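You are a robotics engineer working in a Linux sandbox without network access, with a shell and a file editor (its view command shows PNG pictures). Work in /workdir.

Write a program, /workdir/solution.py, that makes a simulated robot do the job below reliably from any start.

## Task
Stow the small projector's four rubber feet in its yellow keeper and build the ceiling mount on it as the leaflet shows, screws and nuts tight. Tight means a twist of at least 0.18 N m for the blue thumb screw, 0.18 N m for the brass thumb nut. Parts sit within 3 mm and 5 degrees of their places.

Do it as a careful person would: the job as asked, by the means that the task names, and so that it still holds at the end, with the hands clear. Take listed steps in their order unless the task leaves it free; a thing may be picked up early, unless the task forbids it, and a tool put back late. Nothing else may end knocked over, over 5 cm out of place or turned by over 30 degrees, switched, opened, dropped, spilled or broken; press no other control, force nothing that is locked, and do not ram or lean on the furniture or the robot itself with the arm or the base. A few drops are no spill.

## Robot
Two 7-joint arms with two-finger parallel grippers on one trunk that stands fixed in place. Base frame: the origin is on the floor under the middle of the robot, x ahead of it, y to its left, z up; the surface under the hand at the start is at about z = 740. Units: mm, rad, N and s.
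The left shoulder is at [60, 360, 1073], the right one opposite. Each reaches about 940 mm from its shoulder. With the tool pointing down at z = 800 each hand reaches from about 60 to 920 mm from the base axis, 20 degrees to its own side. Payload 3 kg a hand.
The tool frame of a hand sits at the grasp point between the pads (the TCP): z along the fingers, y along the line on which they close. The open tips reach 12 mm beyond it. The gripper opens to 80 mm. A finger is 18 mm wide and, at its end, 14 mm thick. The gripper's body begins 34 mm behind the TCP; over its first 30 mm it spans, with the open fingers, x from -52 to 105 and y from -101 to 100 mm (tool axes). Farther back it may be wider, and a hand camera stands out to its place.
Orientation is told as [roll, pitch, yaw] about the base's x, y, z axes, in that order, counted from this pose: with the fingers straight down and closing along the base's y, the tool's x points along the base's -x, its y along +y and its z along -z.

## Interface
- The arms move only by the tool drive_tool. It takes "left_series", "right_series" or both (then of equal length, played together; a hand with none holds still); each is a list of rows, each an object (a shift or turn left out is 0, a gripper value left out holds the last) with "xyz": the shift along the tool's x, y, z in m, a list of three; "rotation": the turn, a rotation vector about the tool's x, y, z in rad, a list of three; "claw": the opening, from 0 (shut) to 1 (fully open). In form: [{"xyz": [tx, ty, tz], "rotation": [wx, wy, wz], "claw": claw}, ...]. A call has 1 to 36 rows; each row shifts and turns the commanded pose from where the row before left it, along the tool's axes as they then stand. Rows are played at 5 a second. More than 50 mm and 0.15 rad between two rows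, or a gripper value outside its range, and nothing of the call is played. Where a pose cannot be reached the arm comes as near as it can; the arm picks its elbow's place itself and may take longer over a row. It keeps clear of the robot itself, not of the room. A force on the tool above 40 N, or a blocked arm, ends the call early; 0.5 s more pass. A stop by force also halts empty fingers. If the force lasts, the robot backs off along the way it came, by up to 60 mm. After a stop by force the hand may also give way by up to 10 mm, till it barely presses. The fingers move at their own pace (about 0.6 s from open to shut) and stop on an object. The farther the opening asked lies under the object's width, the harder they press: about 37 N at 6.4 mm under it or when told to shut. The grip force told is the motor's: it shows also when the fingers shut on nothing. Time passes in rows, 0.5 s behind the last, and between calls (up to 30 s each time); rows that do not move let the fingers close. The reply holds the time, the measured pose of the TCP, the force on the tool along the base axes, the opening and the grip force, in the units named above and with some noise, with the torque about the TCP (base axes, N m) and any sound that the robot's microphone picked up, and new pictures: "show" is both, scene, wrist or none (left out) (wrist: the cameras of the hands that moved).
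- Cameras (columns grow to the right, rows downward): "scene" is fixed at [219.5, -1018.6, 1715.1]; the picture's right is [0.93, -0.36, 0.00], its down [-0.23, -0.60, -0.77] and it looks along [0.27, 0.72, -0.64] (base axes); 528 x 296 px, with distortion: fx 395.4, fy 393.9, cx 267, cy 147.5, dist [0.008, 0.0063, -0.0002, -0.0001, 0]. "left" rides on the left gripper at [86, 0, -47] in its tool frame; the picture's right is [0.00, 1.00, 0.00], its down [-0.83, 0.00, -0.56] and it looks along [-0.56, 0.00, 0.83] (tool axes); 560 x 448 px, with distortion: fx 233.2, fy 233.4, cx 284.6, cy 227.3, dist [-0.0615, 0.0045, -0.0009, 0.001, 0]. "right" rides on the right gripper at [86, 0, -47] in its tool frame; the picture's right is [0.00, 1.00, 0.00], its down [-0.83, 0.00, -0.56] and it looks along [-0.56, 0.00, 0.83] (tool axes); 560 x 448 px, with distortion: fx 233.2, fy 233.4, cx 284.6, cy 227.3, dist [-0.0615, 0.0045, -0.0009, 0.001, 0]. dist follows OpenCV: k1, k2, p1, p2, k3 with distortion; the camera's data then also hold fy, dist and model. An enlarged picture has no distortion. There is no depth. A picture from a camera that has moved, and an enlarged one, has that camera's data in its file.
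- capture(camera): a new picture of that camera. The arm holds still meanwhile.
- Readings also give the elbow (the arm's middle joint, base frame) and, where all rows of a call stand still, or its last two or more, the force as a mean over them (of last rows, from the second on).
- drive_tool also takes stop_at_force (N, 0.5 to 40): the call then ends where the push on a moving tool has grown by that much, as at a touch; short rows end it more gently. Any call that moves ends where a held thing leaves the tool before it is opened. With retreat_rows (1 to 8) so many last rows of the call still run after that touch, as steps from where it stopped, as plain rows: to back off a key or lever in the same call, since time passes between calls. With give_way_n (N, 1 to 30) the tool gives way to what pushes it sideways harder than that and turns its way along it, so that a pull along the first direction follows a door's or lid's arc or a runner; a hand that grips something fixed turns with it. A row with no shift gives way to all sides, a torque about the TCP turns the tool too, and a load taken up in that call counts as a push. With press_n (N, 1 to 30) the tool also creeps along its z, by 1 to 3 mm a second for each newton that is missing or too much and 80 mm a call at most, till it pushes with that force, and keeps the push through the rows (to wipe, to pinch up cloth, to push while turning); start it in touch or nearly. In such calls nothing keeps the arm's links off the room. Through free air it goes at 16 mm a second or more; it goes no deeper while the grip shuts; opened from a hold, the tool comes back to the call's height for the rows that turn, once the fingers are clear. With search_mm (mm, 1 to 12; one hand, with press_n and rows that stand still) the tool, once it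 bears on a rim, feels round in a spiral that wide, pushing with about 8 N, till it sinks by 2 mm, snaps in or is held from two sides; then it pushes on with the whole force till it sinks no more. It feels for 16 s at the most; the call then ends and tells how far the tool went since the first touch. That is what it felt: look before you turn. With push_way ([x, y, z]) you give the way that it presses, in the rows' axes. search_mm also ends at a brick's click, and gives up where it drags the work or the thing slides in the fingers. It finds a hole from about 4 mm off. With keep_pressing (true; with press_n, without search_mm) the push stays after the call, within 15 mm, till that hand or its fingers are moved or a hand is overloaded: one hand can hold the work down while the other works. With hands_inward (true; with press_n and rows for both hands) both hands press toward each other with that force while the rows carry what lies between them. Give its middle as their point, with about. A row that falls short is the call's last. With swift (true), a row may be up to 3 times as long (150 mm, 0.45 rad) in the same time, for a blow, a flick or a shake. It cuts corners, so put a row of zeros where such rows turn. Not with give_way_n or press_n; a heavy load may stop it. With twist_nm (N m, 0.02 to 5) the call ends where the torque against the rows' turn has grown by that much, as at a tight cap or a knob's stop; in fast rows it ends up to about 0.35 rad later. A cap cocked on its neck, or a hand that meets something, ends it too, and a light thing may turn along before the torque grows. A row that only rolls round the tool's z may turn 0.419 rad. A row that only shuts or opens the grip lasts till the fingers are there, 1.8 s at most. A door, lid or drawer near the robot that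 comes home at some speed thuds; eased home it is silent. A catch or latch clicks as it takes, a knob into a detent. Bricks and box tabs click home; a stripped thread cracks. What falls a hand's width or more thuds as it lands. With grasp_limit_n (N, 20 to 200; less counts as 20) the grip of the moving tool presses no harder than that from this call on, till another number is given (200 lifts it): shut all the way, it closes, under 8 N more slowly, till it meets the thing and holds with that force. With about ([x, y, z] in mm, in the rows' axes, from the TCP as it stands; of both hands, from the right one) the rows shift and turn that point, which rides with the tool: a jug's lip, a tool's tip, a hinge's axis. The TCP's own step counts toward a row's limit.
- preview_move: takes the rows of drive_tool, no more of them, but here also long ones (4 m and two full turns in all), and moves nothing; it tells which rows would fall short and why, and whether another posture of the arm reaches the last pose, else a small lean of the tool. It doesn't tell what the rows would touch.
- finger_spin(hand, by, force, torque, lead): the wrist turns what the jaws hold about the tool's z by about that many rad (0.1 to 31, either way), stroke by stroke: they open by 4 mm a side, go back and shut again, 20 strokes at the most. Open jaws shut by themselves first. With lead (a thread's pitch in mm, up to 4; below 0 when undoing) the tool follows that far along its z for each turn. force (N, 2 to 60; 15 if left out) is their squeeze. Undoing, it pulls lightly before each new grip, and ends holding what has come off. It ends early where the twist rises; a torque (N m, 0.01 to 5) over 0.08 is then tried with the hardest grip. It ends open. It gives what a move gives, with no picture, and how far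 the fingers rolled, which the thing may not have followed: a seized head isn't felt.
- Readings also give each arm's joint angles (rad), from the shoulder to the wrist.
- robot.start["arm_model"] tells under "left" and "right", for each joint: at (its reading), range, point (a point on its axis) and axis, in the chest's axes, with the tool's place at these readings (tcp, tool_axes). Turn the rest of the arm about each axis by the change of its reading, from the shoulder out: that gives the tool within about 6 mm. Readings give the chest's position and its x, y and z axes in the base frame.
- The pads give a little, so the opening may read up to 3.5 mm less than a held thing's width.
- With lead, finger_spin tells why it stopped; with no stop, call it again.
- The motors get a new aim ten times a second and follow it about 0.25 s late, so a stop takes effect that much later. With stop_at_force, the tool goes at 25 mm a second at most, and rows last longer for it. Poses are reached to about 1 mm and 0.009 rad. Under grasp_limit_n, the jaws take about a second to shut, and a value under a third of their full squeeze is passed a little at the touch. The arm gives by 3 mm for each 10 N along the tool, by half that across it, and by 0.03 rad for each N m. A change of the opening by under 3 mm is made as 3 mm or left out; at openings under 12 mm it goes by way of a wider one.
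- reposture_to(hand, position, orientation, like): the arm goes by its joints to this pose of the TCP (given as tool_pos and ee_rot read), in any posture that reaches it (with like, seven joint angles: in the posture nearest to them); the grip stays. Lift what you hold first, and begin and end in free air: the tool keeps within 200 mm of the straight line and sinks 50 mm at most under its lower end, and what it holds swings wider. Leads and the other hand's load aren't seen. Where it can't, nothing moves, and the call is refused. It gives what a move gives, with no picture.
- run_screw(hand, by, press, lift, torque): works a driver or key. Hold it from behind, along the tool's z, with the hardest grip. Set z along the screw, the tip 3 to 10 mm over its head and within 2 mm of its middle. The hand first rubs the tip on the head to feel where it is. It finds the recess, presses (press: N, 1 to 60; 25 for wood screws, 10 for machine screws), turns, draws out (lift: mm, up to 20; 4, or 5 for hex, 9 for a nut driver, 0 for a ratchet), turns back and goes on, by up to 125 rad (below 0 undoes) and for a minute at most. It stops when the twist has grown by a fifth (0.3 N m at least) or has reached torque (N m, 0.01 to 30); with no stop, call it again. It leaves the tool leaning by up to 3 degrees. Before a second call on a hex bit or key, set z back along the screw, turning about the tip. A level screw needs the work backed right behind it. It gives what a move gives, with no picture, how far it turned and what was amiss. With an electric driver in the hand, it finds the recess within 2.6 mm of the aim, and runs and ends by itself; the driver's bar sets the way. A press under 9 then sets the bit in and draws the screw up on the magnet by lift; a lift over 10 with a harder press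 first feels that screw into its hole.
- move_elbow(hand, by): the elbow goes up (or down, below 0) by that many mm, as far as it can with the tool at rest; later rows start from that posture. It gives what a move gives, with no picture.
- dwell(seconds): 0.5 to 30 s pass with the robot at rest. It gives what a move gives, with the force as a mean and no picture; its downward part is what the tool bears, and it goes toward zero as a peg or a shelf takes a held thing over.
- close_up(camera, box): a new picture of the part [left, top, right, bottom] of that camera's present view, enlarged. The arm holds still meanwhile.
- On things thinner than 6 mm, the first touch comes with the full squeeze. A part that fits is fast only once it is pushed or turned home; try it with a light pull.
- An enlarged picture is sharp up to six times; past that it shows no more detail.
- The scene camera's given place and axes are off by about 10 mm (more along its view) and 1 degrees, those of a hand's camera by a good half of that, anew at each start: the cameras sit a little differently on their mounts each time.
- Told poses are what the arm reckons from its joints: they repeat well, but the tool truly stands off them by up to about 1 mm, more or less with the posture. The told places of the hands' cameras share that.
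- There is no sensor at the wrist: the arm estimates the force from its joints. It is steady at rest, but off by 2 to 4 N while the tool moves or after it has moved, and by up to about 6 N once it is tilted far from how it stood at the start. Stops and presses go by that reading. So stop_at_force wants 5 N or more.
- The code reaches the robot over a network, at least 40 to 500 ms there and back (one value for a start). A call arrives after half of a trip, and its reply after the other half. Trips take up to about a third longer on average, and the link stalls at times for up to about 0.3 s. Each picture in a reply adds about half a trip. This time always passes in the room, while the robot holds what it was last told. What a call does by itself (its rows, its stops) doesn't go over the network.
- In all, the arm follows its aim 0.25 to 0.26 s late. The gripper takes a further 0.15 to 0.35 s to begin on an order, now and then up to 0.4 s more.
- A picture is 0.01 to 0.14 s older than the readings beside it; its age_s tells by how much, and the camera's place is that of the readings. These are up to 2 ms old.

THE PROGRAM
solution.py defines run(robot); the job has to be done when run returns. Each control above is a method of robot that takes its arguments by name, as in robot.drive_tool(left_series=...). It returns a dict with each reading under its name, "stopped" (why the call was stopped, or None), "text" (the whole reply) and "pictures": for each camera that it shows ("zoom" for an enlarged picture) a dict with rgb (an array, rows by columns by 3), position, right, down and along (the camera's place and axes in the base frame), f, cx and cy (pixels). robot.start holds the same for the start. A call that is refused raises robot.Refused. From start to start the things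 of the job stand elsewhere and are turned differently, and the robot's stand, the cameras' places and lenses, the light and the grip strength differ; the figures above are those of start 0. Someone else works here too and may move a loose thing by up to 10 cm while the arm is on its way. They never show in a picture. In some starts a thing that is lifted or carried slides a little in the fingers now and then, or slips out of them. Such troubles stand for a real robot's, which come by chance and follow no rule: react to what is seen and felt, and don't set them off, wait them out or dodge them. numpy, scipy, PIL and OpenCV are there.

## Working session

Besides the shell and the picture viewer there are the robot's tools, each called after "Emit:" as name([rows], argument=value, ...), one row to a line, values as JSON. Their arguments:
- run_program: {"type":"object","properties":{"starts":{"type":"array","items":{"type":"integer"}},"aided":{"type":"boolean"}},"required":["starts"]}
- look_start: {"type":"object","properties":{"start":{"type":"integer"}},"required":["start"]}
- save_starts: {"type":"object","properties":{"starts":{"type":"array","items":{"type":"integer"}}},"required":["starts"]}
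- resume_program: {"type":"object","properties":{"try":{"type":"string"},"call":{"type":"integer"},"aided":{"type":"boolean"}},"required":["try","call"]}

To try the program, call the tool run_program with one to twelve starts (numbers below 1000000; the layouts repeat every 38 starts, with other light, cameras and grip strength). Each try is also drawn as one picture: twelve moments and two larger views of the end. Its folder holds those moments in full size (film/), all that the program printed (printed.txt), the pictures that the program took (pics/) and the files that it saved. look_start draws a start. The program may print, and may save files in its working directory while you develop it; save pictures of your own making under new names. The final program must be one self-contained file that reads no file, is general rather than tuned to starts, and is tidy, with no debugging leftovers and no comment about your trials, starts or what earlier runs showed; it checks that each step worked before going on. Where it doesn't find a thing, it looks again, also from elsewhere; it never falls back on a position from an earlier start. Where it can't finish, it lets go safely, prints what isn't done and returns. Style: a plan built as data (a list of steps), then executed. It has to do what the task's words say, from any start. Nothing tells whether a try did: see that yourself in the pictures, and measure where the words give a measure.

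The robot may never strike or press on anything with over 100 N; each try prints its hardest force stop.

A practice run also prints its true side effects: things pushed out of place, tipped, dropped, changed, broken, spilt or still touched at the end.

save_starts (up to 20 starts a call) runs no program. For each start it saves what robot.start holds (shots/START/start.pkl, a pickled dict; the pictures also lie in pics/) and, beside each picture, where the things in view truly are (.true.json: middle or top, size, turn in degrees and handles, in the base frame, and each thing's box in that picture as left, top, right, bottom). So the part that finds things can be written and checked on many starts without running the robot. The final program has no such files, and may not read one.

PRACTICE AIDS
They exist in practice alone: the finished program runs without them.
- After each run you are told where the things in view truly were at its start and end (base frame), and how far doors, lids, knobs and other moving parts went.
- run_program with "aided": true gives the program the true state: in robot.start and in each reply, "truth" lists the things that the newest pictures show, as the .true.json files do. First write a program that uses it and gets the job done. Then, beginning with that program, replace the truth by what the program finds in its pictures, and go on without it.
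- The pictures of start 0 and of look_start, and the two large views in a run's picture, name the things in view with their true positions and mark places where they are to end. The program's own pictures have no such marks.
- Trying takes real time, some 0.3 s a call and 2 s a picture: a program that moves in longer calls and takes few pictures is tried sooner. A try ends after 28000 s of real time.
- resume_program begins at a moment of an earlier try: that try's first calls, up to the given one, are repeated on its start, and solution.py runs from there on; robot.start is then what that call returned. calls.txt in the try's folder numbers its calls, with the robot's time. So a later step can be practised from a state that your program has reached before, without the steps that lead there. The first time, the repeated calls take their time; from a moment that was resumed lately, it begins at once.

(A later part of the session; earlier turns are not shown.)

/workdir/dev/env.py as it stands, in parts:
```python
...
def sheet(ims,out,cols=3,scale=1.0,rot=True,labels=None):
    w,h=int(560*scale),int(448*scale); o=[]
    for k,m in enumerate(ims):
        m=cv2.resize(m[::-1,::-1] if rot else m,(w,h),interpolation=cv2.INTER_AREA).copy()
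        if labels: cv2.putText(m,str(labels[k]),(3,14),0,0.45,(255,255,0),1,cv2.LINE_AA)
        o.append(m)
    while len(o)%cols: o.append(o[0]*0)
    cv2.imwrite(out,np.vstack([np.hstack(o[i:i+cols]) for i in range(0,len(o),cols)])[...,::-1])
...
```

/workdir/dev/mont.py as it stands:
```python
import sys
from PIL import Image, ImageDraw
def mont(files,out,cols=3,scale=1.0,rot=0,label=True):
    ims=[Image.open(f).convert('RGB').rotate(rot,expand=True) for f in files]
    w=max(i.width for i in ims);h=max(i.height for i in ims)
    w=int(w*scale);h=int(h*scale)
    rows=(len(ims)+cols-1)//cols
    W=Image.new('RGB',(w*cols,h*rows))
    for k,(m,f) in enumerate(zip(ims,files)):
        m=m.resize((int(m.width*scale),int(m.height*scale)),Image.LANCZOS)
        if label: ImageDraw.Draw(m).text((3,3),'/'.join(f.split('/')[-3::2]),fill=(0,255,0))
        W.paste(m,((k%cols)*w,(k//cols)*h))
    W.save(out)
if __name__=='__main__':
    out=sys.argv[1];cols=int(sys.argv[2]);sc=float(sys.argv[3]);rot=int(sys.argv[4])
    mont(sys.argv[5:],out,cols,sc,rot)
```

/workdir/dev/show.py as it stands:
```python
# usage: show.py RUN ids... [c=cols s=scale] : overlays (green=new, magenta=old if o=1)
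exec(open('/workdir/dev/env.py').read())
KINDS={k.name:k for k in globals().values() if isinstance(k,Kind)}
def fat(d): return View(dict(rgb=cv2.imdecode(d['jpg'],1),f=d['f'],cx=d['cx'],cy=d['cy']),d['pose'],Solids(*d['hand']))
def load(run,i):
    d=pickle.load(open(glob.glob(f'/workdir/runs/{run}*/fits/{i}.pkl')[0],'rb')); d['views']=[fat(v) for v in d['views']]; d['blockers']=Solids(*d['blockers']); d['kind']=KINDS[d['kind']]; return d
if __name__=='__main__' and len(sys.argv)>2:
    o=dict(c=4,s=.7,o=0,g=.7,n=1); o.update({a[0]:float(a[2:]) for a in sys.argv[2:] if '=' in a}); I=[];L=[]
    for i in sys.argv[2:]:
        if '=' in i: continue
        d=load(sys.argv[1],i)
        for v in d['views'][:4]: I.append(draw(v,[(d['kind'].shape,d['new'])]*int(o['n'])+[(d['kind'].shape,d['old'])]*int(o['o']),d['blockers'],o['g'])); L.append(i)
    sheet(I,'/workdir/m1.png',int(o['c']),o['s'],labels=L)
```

Emit:
run_program(starts=[0])

```text
start 0: the program crashed; ended at 225 s after 163 calls; force stops 0; side effects: none; picture: runs/013_start0/film.png
truly, at the start (base frame, mm): small projector middle [672.0, 15.0, 787.0], turned -179.0 degrees; rubber foot middle [772.0, 78.0, 838.0], turned -179.0 degrees; rubber foot middle [773.0, -66.0, 838.0], turned -179.0 degrees; rubber foot middle [572.0, 75.0, 838.0], turned -179.0 degrees; rubber foot middle [573.0, -69.0, 838.0], turned -179.0 degrees; white spacer middle [596.0, -440.0, 749.0], turned -167.0 degrees; white spacer middle [614.0, -403.0, 749.0], turned -74.0 degrees; white spacer middle [580.0, -154.0, 749.0], turned 43.0 degrees; white spacer middle [472.0, 47.0, 749.0], turned 77.0 degrees; mount arm middle [633.0, 389.0, 752.0], turned 80.0 degrees; mount arm middle [621.0, 211.0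, 758.0], turned -83.0 degrees; mount disc middle [770.0, -322.0, 764.0], turned 5.0 degrees; drop post middle [795.0, 316.0, 784.0], turned -68.0 degrees; red locking pin middle [551.0, -337.0, 764.0], turned -90.0 degrees; blue thumb screw middle [478.0, -122.0, 753.0], turned -24.0 degrees; blue thumb screw middle [457.0, -68.0, 753.0], turned 94.0 degrees
truly, at the end (base frame, mm): small projector middle [672.0, 15.0, 787.0], turned -179.0 degrees; rubber foot middle [656.0, 84.0, 833.0], turned -135.0 degrees; rubber foot middle [617.0, 86.0, 833.0], turned 136.0 degrees; rubber foot middle [726.0, 88.0, 831.0], turned -134.0 degrees; rubber foot middle [688.0, 87.0, 834.0], turned -134.0 degrees; white spacer middle [550.0, -407.0, 749.0], turned -165.0 degrees; white spacer middle [573.0, -70.0, 838.0], turned -60.0 degrees; white spacer middle [771.0, 77.0, 838.0], turned 12.0 degrees; white spacer middle [571.0, 74.0, 838.0], turned 122.0 degrees; mount arm middle [633.0, 389.0, 752.0], turned 80.0 degrees; mount arm middle [621.0, 211.0, 758.0], turned -83.0 degrees; mount disc middle [770.0, -322.0, 764.0], turned 5.0 degrees; drop post middle [795.0, 316.0, 784.0], turned -68.0 degrees; red locking pin middle [551.0, -337.0, 764.0], turned -90.0 degrees; blue thumb screw middle [478.0, -122.0, 753.0], turned -24.0 degrees; blue thumb screw middle [457.0, -68.0, 753.0], turned 94.0 degrees
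d [ 0.18  0.49 -0.34] rot 0.1
  fit#23 spacer ok sup [0.75, 0.75] n 118 d [0.05 0.32 0.02] rot 0.3
   gap 15.1
  fit#24 projector ok sup [0.68, 0.68] n 128 d [ 0.36 -1.34  0.62] rot 0.1
  fit#25 spacer ok sup [0.73, 0.73] n 117 d [-0.04  0.03 -0.02] rot 0.1
   left -0.40 off [-0.52  0.94 -0.4 ] F [-1.1  3.3  2. ]
  fit#26 spacer ok sup [0.87] n 151 d [-0.39 -0.55 -0.88] rot 0.3
   result [ 0.39  0.87 -1.28 -0.16 -0.06  0.08]
== checkpoint step 5 call 117 t 159.5 cpu 6
STEP 5 set spacer 2 in its socket
 transfer right [ 614.09 -401.69  746.87] -> [571.79  73.92 829.6 ] True lean [0.35 0.31] 0.3s
  fit#27 spacer FAIL sup [0.03, 0.09] n 151 d [2.85 3.44 1.41] rot 0.2
SETBACK the spacer is not seen where it should be
refound 0.5642616811075899 [ 636.01 -358.03  738.55]
 transfer right [472.    47.   749.45] -> [571.79  73.92 829.6 ] True lean [0.   0.31] 1.6s
  fit#28 spacer ok sup [0.86] n 171 d [ 0.31 -0.36 -0.25] rot 0.2
  fit#29 spacer ok sup [0.77, 0.77] n 119 d [0.39 0.03 0.03] rot 0.5
   gap 15.1
  fit#30 projector ok sup [0.66, 0.66] n 195 d [-0.75  0.35  0.15] rot 0.0
  fit#31 spacer ok sup [0.81] n 119 d [-0.01  0.01 -0.03] rot 0.1
   left -0.37 off [ 0.45  0.41 -0.38] F [ 2.3  3.3 -0.1]
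  fit#32 spacer ok sup [0.84] n 151 d [-0.11 -0.22 -0.42] rot 0.4
   result [ 0.43 -0.06 -0.8   0.17 -0.42  0.04]
== checkpoint step 6 call 143 t 196.8 cpu 9
STEP 6 set spacer 3 in its socket
 transfer right [ 580.   -154.    749.45] -> [771.07  76.75 829.19] True lean [15.   14.73] 0.2s
  fit#33 spacer ok sup [0.8] n 172 d [ 0.48  1.18 -0.36] rot 0.2
  fit#34 spacer ok sup [0.73, 0.73] n 108 d [ 0.36  0.67 -0.05] rot 0.5
   gap 14.9
  fit#35 projector ok sup [0.63, 0.63] n 133 d [-0.44  0.54  1.2 ] rot 0.1
  fit#36 spacer ok sup [0.79, 0.79] n 107 d [-1.54 -0.87  0.48] rot 0.7
   left 1.17 off [ 0.57 -0.16  1.17] F [2.4 2.  2.1]
  fit#37 spacer ok sup [0.37, 0.73] n 149 d [ 0.33 -0.11 -2.75] rot 0.3
   result [ 0.6  -0.65 -1.57  0.15  0.01 -0.09]
== checkpoint step 7 call 163 t 225.2 cpu 10
STEP 7 set spacer 4 in its socket
Traceback (most recent call last):
  File "solution.py", line 1335, in run
    thing,tr=w.planner.transfers(loose,w.goal(step),n*.5)[0]
             ~~~~~~~~~~~~~~~~~~~~~~~~~~~~~~~~~~~~~~~~~~~~^^^
IndexError: list index out of range
```

```bash
cd /workdir; head -75 runs/013_start0/printed.txt | cut -c1-190 | grep -v "^ transfer\|gap"; python dev/mont.py m1.png 3 .8 180 runs/013_start0/press5.png runs/013_start0/press15.png runs/013_start0/press28.png
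```

```text
STEP 0 stow rubber foot 1 in the keeper
  fit#1 rubber foot ok sup [0.87] n 74 d [0.68 1.03 2.05] rot 0.4
  fit#2 rubber foot FAIL sup [0.4, 0.4] n 51 d [-0.02 -1.81 -1.55] rot 0.1
  fit#3 projector ok sup [0.66, 0.66] n 209 d [0.65 0.18 0.97] rot 0.1
  fit#4 rubber foot ok sup [0.53, 0.53] n 51 d [ 1.28 -1.06 -1.09] rot 0.1
   [16 drive_tool stopped: stopped in row 4 (left hand): the force on the tool changed by as much as was asked; the commanded pose now lies on the row's line, as far along as th]
   left 2.30 off [ 0.9 -0.3  2.3] F [-0.1 -0.8  0. ]
press 5 [725.2  88.7 843.9] [ 0.1 -0.7  4.8]
press 15 [726.   88.2 842.1] [-2.9  1.1 14. ]
press 28 [726.3  87.6 839.9] [-8.   1.8 29. ]
pull [726.3  87.6 839.9] [-5.3  0.5 24.2]
   [24 drive_tool stopped: stopped in row 5 (left hand): the force on the tool changed by as much as was asked; the commanded pose now lies on the row's line, as far along as th]
  fit#5 rubber foot ok sup [0.88] n 55 d [-1.97  2.11  3.04] rot 1.1
   result [-1.17  0.43  0.85 -0.18  0.91  0.2 ]
== checkpoint step 1 call 28 t 39.2 cpu 1
STEP 1 stow rubber foot 2 in the keeper
  fit#6 rubber foot ok sup [0.81] n 77 d [-0.03  0.31  1.17] rot 0.9
  fit#7 rubber foot ok sup [0.53, 0.46] n 54 d [ 0.36 -2.19 -1.99] rot 3.0
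  fit#8 projector ok sup [0.75, 0.75] n 274 d [-0.62 -0.27 -0.43] rot 0.3
  fit#9 rubber foot ok sup [0.55, 0.55] n 55 d [ 0.54 -0.54 -0.6 ] rot 0.4
   [43 drive_tool stopped: stopped in row 4 (left hand): the force on the tool changed by as much as was asked; the commanded pose now lies on the row's line, as far along as th]
   left 2.91 off [ 0.68 -0.88  2.92] F [ 0.  -0.4  1. ]
  fit#10 rubber foot ok sup [0.75, 0.75] n 87 d [-2.32  1.82  2.86] rot 1.0
   result [-1.97 -0.52  5.77 -0.29  1.2  -0.1 ]
== checkpoint step 2 call 47 t 63.5 cpu 2
STEP 2 stow rubber foot 3 in the keeper
  fit#11 rubber foot ok sup [0.87] n 74 d [0.43 1.04 2.12] rot 0.6
  fit#12 rubber foot ok sup [0.46, 0.4] n 55 d [ 0.37 -2.59 -1.58] rot 0.3
  fit#13 projector ok sup [0.73, 0.73] n 267 d [ 0.11 -0.01  0.35] rot 0.2
  fit#14 rubber foot ok sup [0.57, 0.56] n 55 d [ 0.53 -0.57 -0.57] rot 0.5
   [62 drive_tool stopped: stopped in row 4 (left hand): the force on the tool changed by as much as was asked; the commanded pose now lies on the row's line, as far along as th]
   left 3.96 off [-0.12 -0.29  3.96] F [ 0.2 -0.3 -1. ]
  fit#15 rubber foot ok sup [0.5, 0.5] n 64 d [ 0.87 -0.53 -0.24] rot 1.8
   result [ 1.09 -0.32  3.72 -1.42  0.21 -0.13]
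== checkpoint step 3 call 66 t 86.8 cpu 3
STEP 3 stow rubber foot 4 in the keeper
  fit#16 rubber foot ok sup [0.86] n 72 d [ 0.24 -0.79  1.17] rot 0.9
  fit#17 rubber foot ok sup [0.66, 0.64] n 51 d [-0.    2.13 -2.28] rot 3.1
  fit#18 projector ok sup [0.74, 0.74] n 228 d [-0.19  0.05 -0.41] rot 0.3
  fit#19 rubber foot ok sup [0.69, 0.7] n 51 d [ 0.2   0.27 -0.34] rot 2.3
   left 2.12 off [0.65 0.56 2.11] F [0.4 0.8 4.8]
  fit#20 rubber foot ok sup [0.88] n 65 d [-1.53 -1.36  2.68] rot 1.5
   result [-1.41  0.02  4.79 -0.17  1.24  0.24]
== checkpoint step 4 call 87 t 117.0 cpu 3
STEP 4 set spacer 1 in its socket
  fit#21 spacer ok sup [0.86] n 172 d [ 0.09  0.64 -0.69] rot 0.2
SETBACK the jaws did not close on the spacer as planned
refound 0.7809830256485438 [ 614.07 -401.64  737.43]
  fit#22 spacer ok sup [0.87] n 171 d [ 0.18  0.49 -0.34] rot 0.1
  fit#23 spacer ok sup [0.75, 0.75] n 118 d [0.05 0.32 0.02] rot 0.3
  fit#24 projector ok sup [0.68, 0.68] n 128 d [ 0.36 -1.34  0.62] rot 0.1
  fit#25 spacer ok sup [0.73, 0.73] n 117 d [-0.04  0.03 -0.02] rot 0.1
   left -0.40 off [-0.52  0.94 -0.4 ] F [-1.1  3.3  2. ]
  fit#26 spacer ok sup [0.87] n 151 d [-0.39 -0.55 -0.88] rot 0.3
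   result [ 0.39  0.87 -1.28 -0.16 -0.06  0.08]
== checkpoint step 5 call 117 t 159.5 cpu 6
STEP 5 set spacer 2 in its socket
  fit#27 spacer FAIL sup [0.03, 0.09] n 151 d [2.85 3.44 1.41] rot 0.2
SETBACK the spacer is not seen where it should be
refound 0.5642616811075899 [ 636.01 -358.03  738.55]
  fit#28 spacer ok sup [0.86] n 171 d [ 0.31 -0.36 -0.25] rot 0.2
  fit#29 spacer ok sup [0.77, 0.77] n 119 d [0.39 0.03 0.03] rot 0.5
```

View /workdir/m1.png

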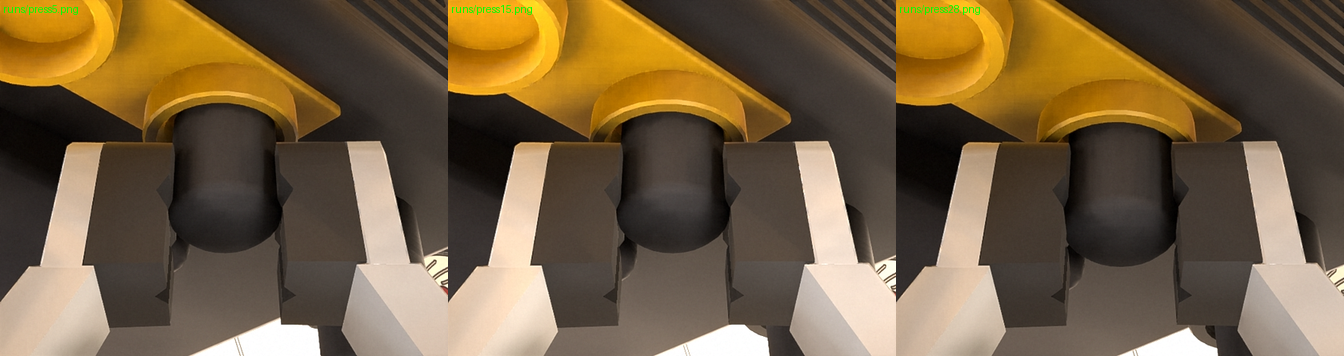

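```bash
cd /workdir
cat > dev/t.py <<'E'
exec(open('/workdir/dev/env.py').read())
I=[]
for k in range(0,38,2):
    s=pickle.load(open(f'/workdir/shots/{k}/start.pkl','rb')); I.append(s['pictures']['right' if k%4 else 'left']['rgb'])
sheet(I[:18],'/workdir/m1.png',6,.55,labels=list(range(0,38,2)))
E
python dev/t.py
```

```text
(no output)
```

View /workdir/m1.png

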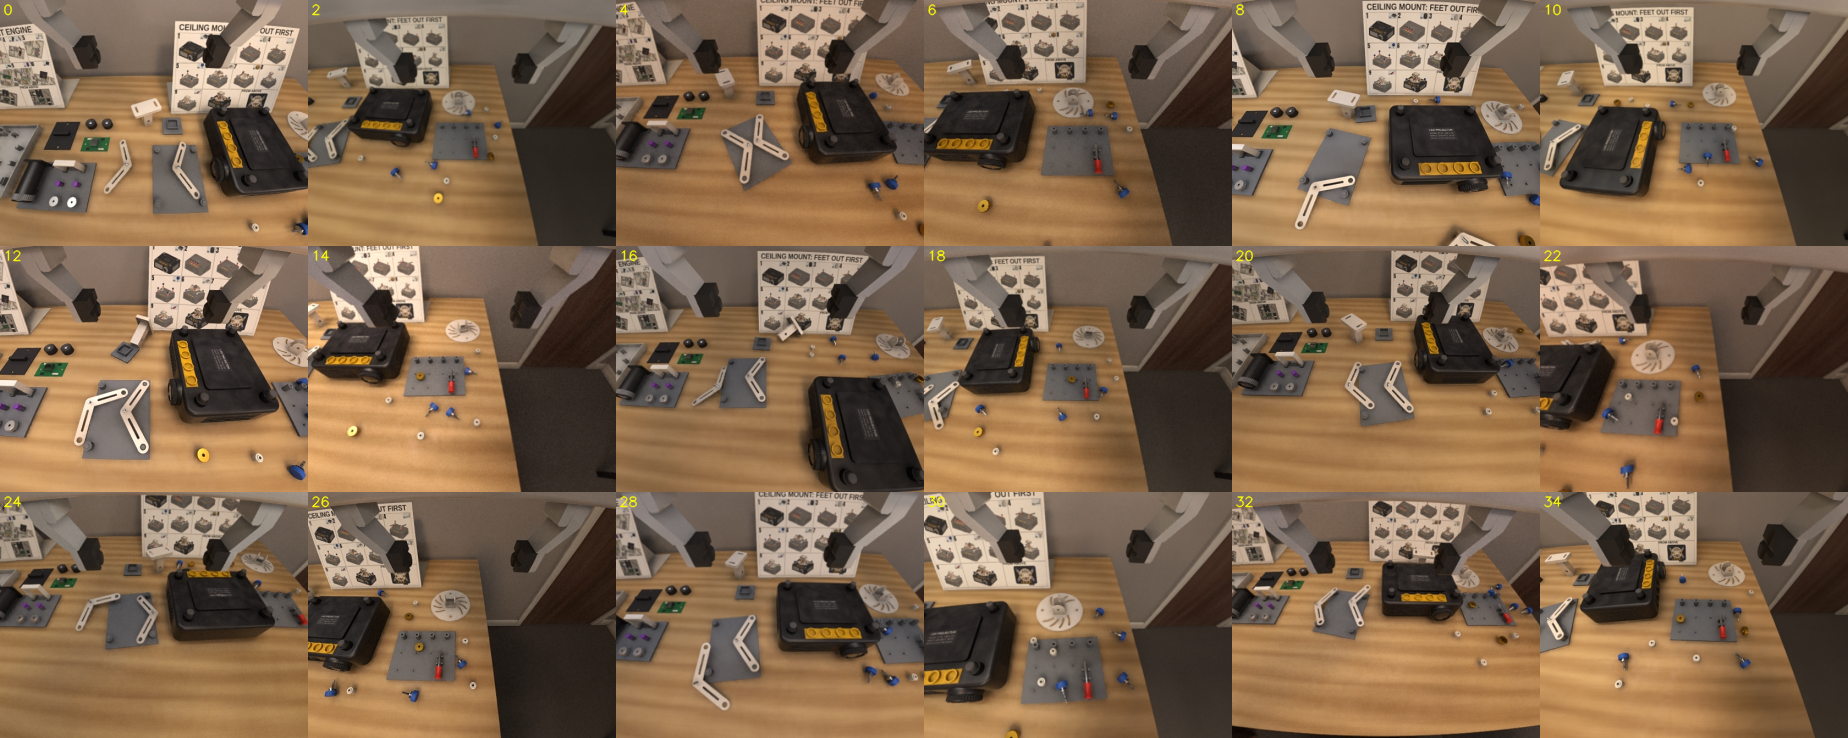

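```bash
cd /workdir; ls; wc -l src/* dev/*
```

```text
ck
dev
m1.png
m2.png
m3.png
pics
runs
shots
solution.py
src
start0
   314 src/a_geometry.py
   199 src/b_models.py
   165 src/c_vision.py
    94 src/d_arm.py
   103 src/e_hand.py
    48 src/f_scene.py
   189 src/h_planner.py
    27 src/i_plan.py
   137 src/j_work.py
     0 dev/D0.pkl
     1 dev/M0.pkl
    46 dev/ba0.py
     2 dev/build.sh
    35 dev/collect1.py
    20 dev/env.py
    22 dev/exp1.py
    56 dev/exp2.py
    38 dev/h.py
    56 dev/lib0.py
     9 dev/m1.py
    22 dev/m2.py
    21 dev/m3.py
    34 dev/m4.py
    22 dev/m5.py
    18 dev/m6.py
     7 dev/m7.py
    19 dev/m8.py
    40 dev/meas.py
    16 dev/mont.py
    22 dev/ortho.py
    13 dev/show.py
     5 dev/t.py
  1800 total
```

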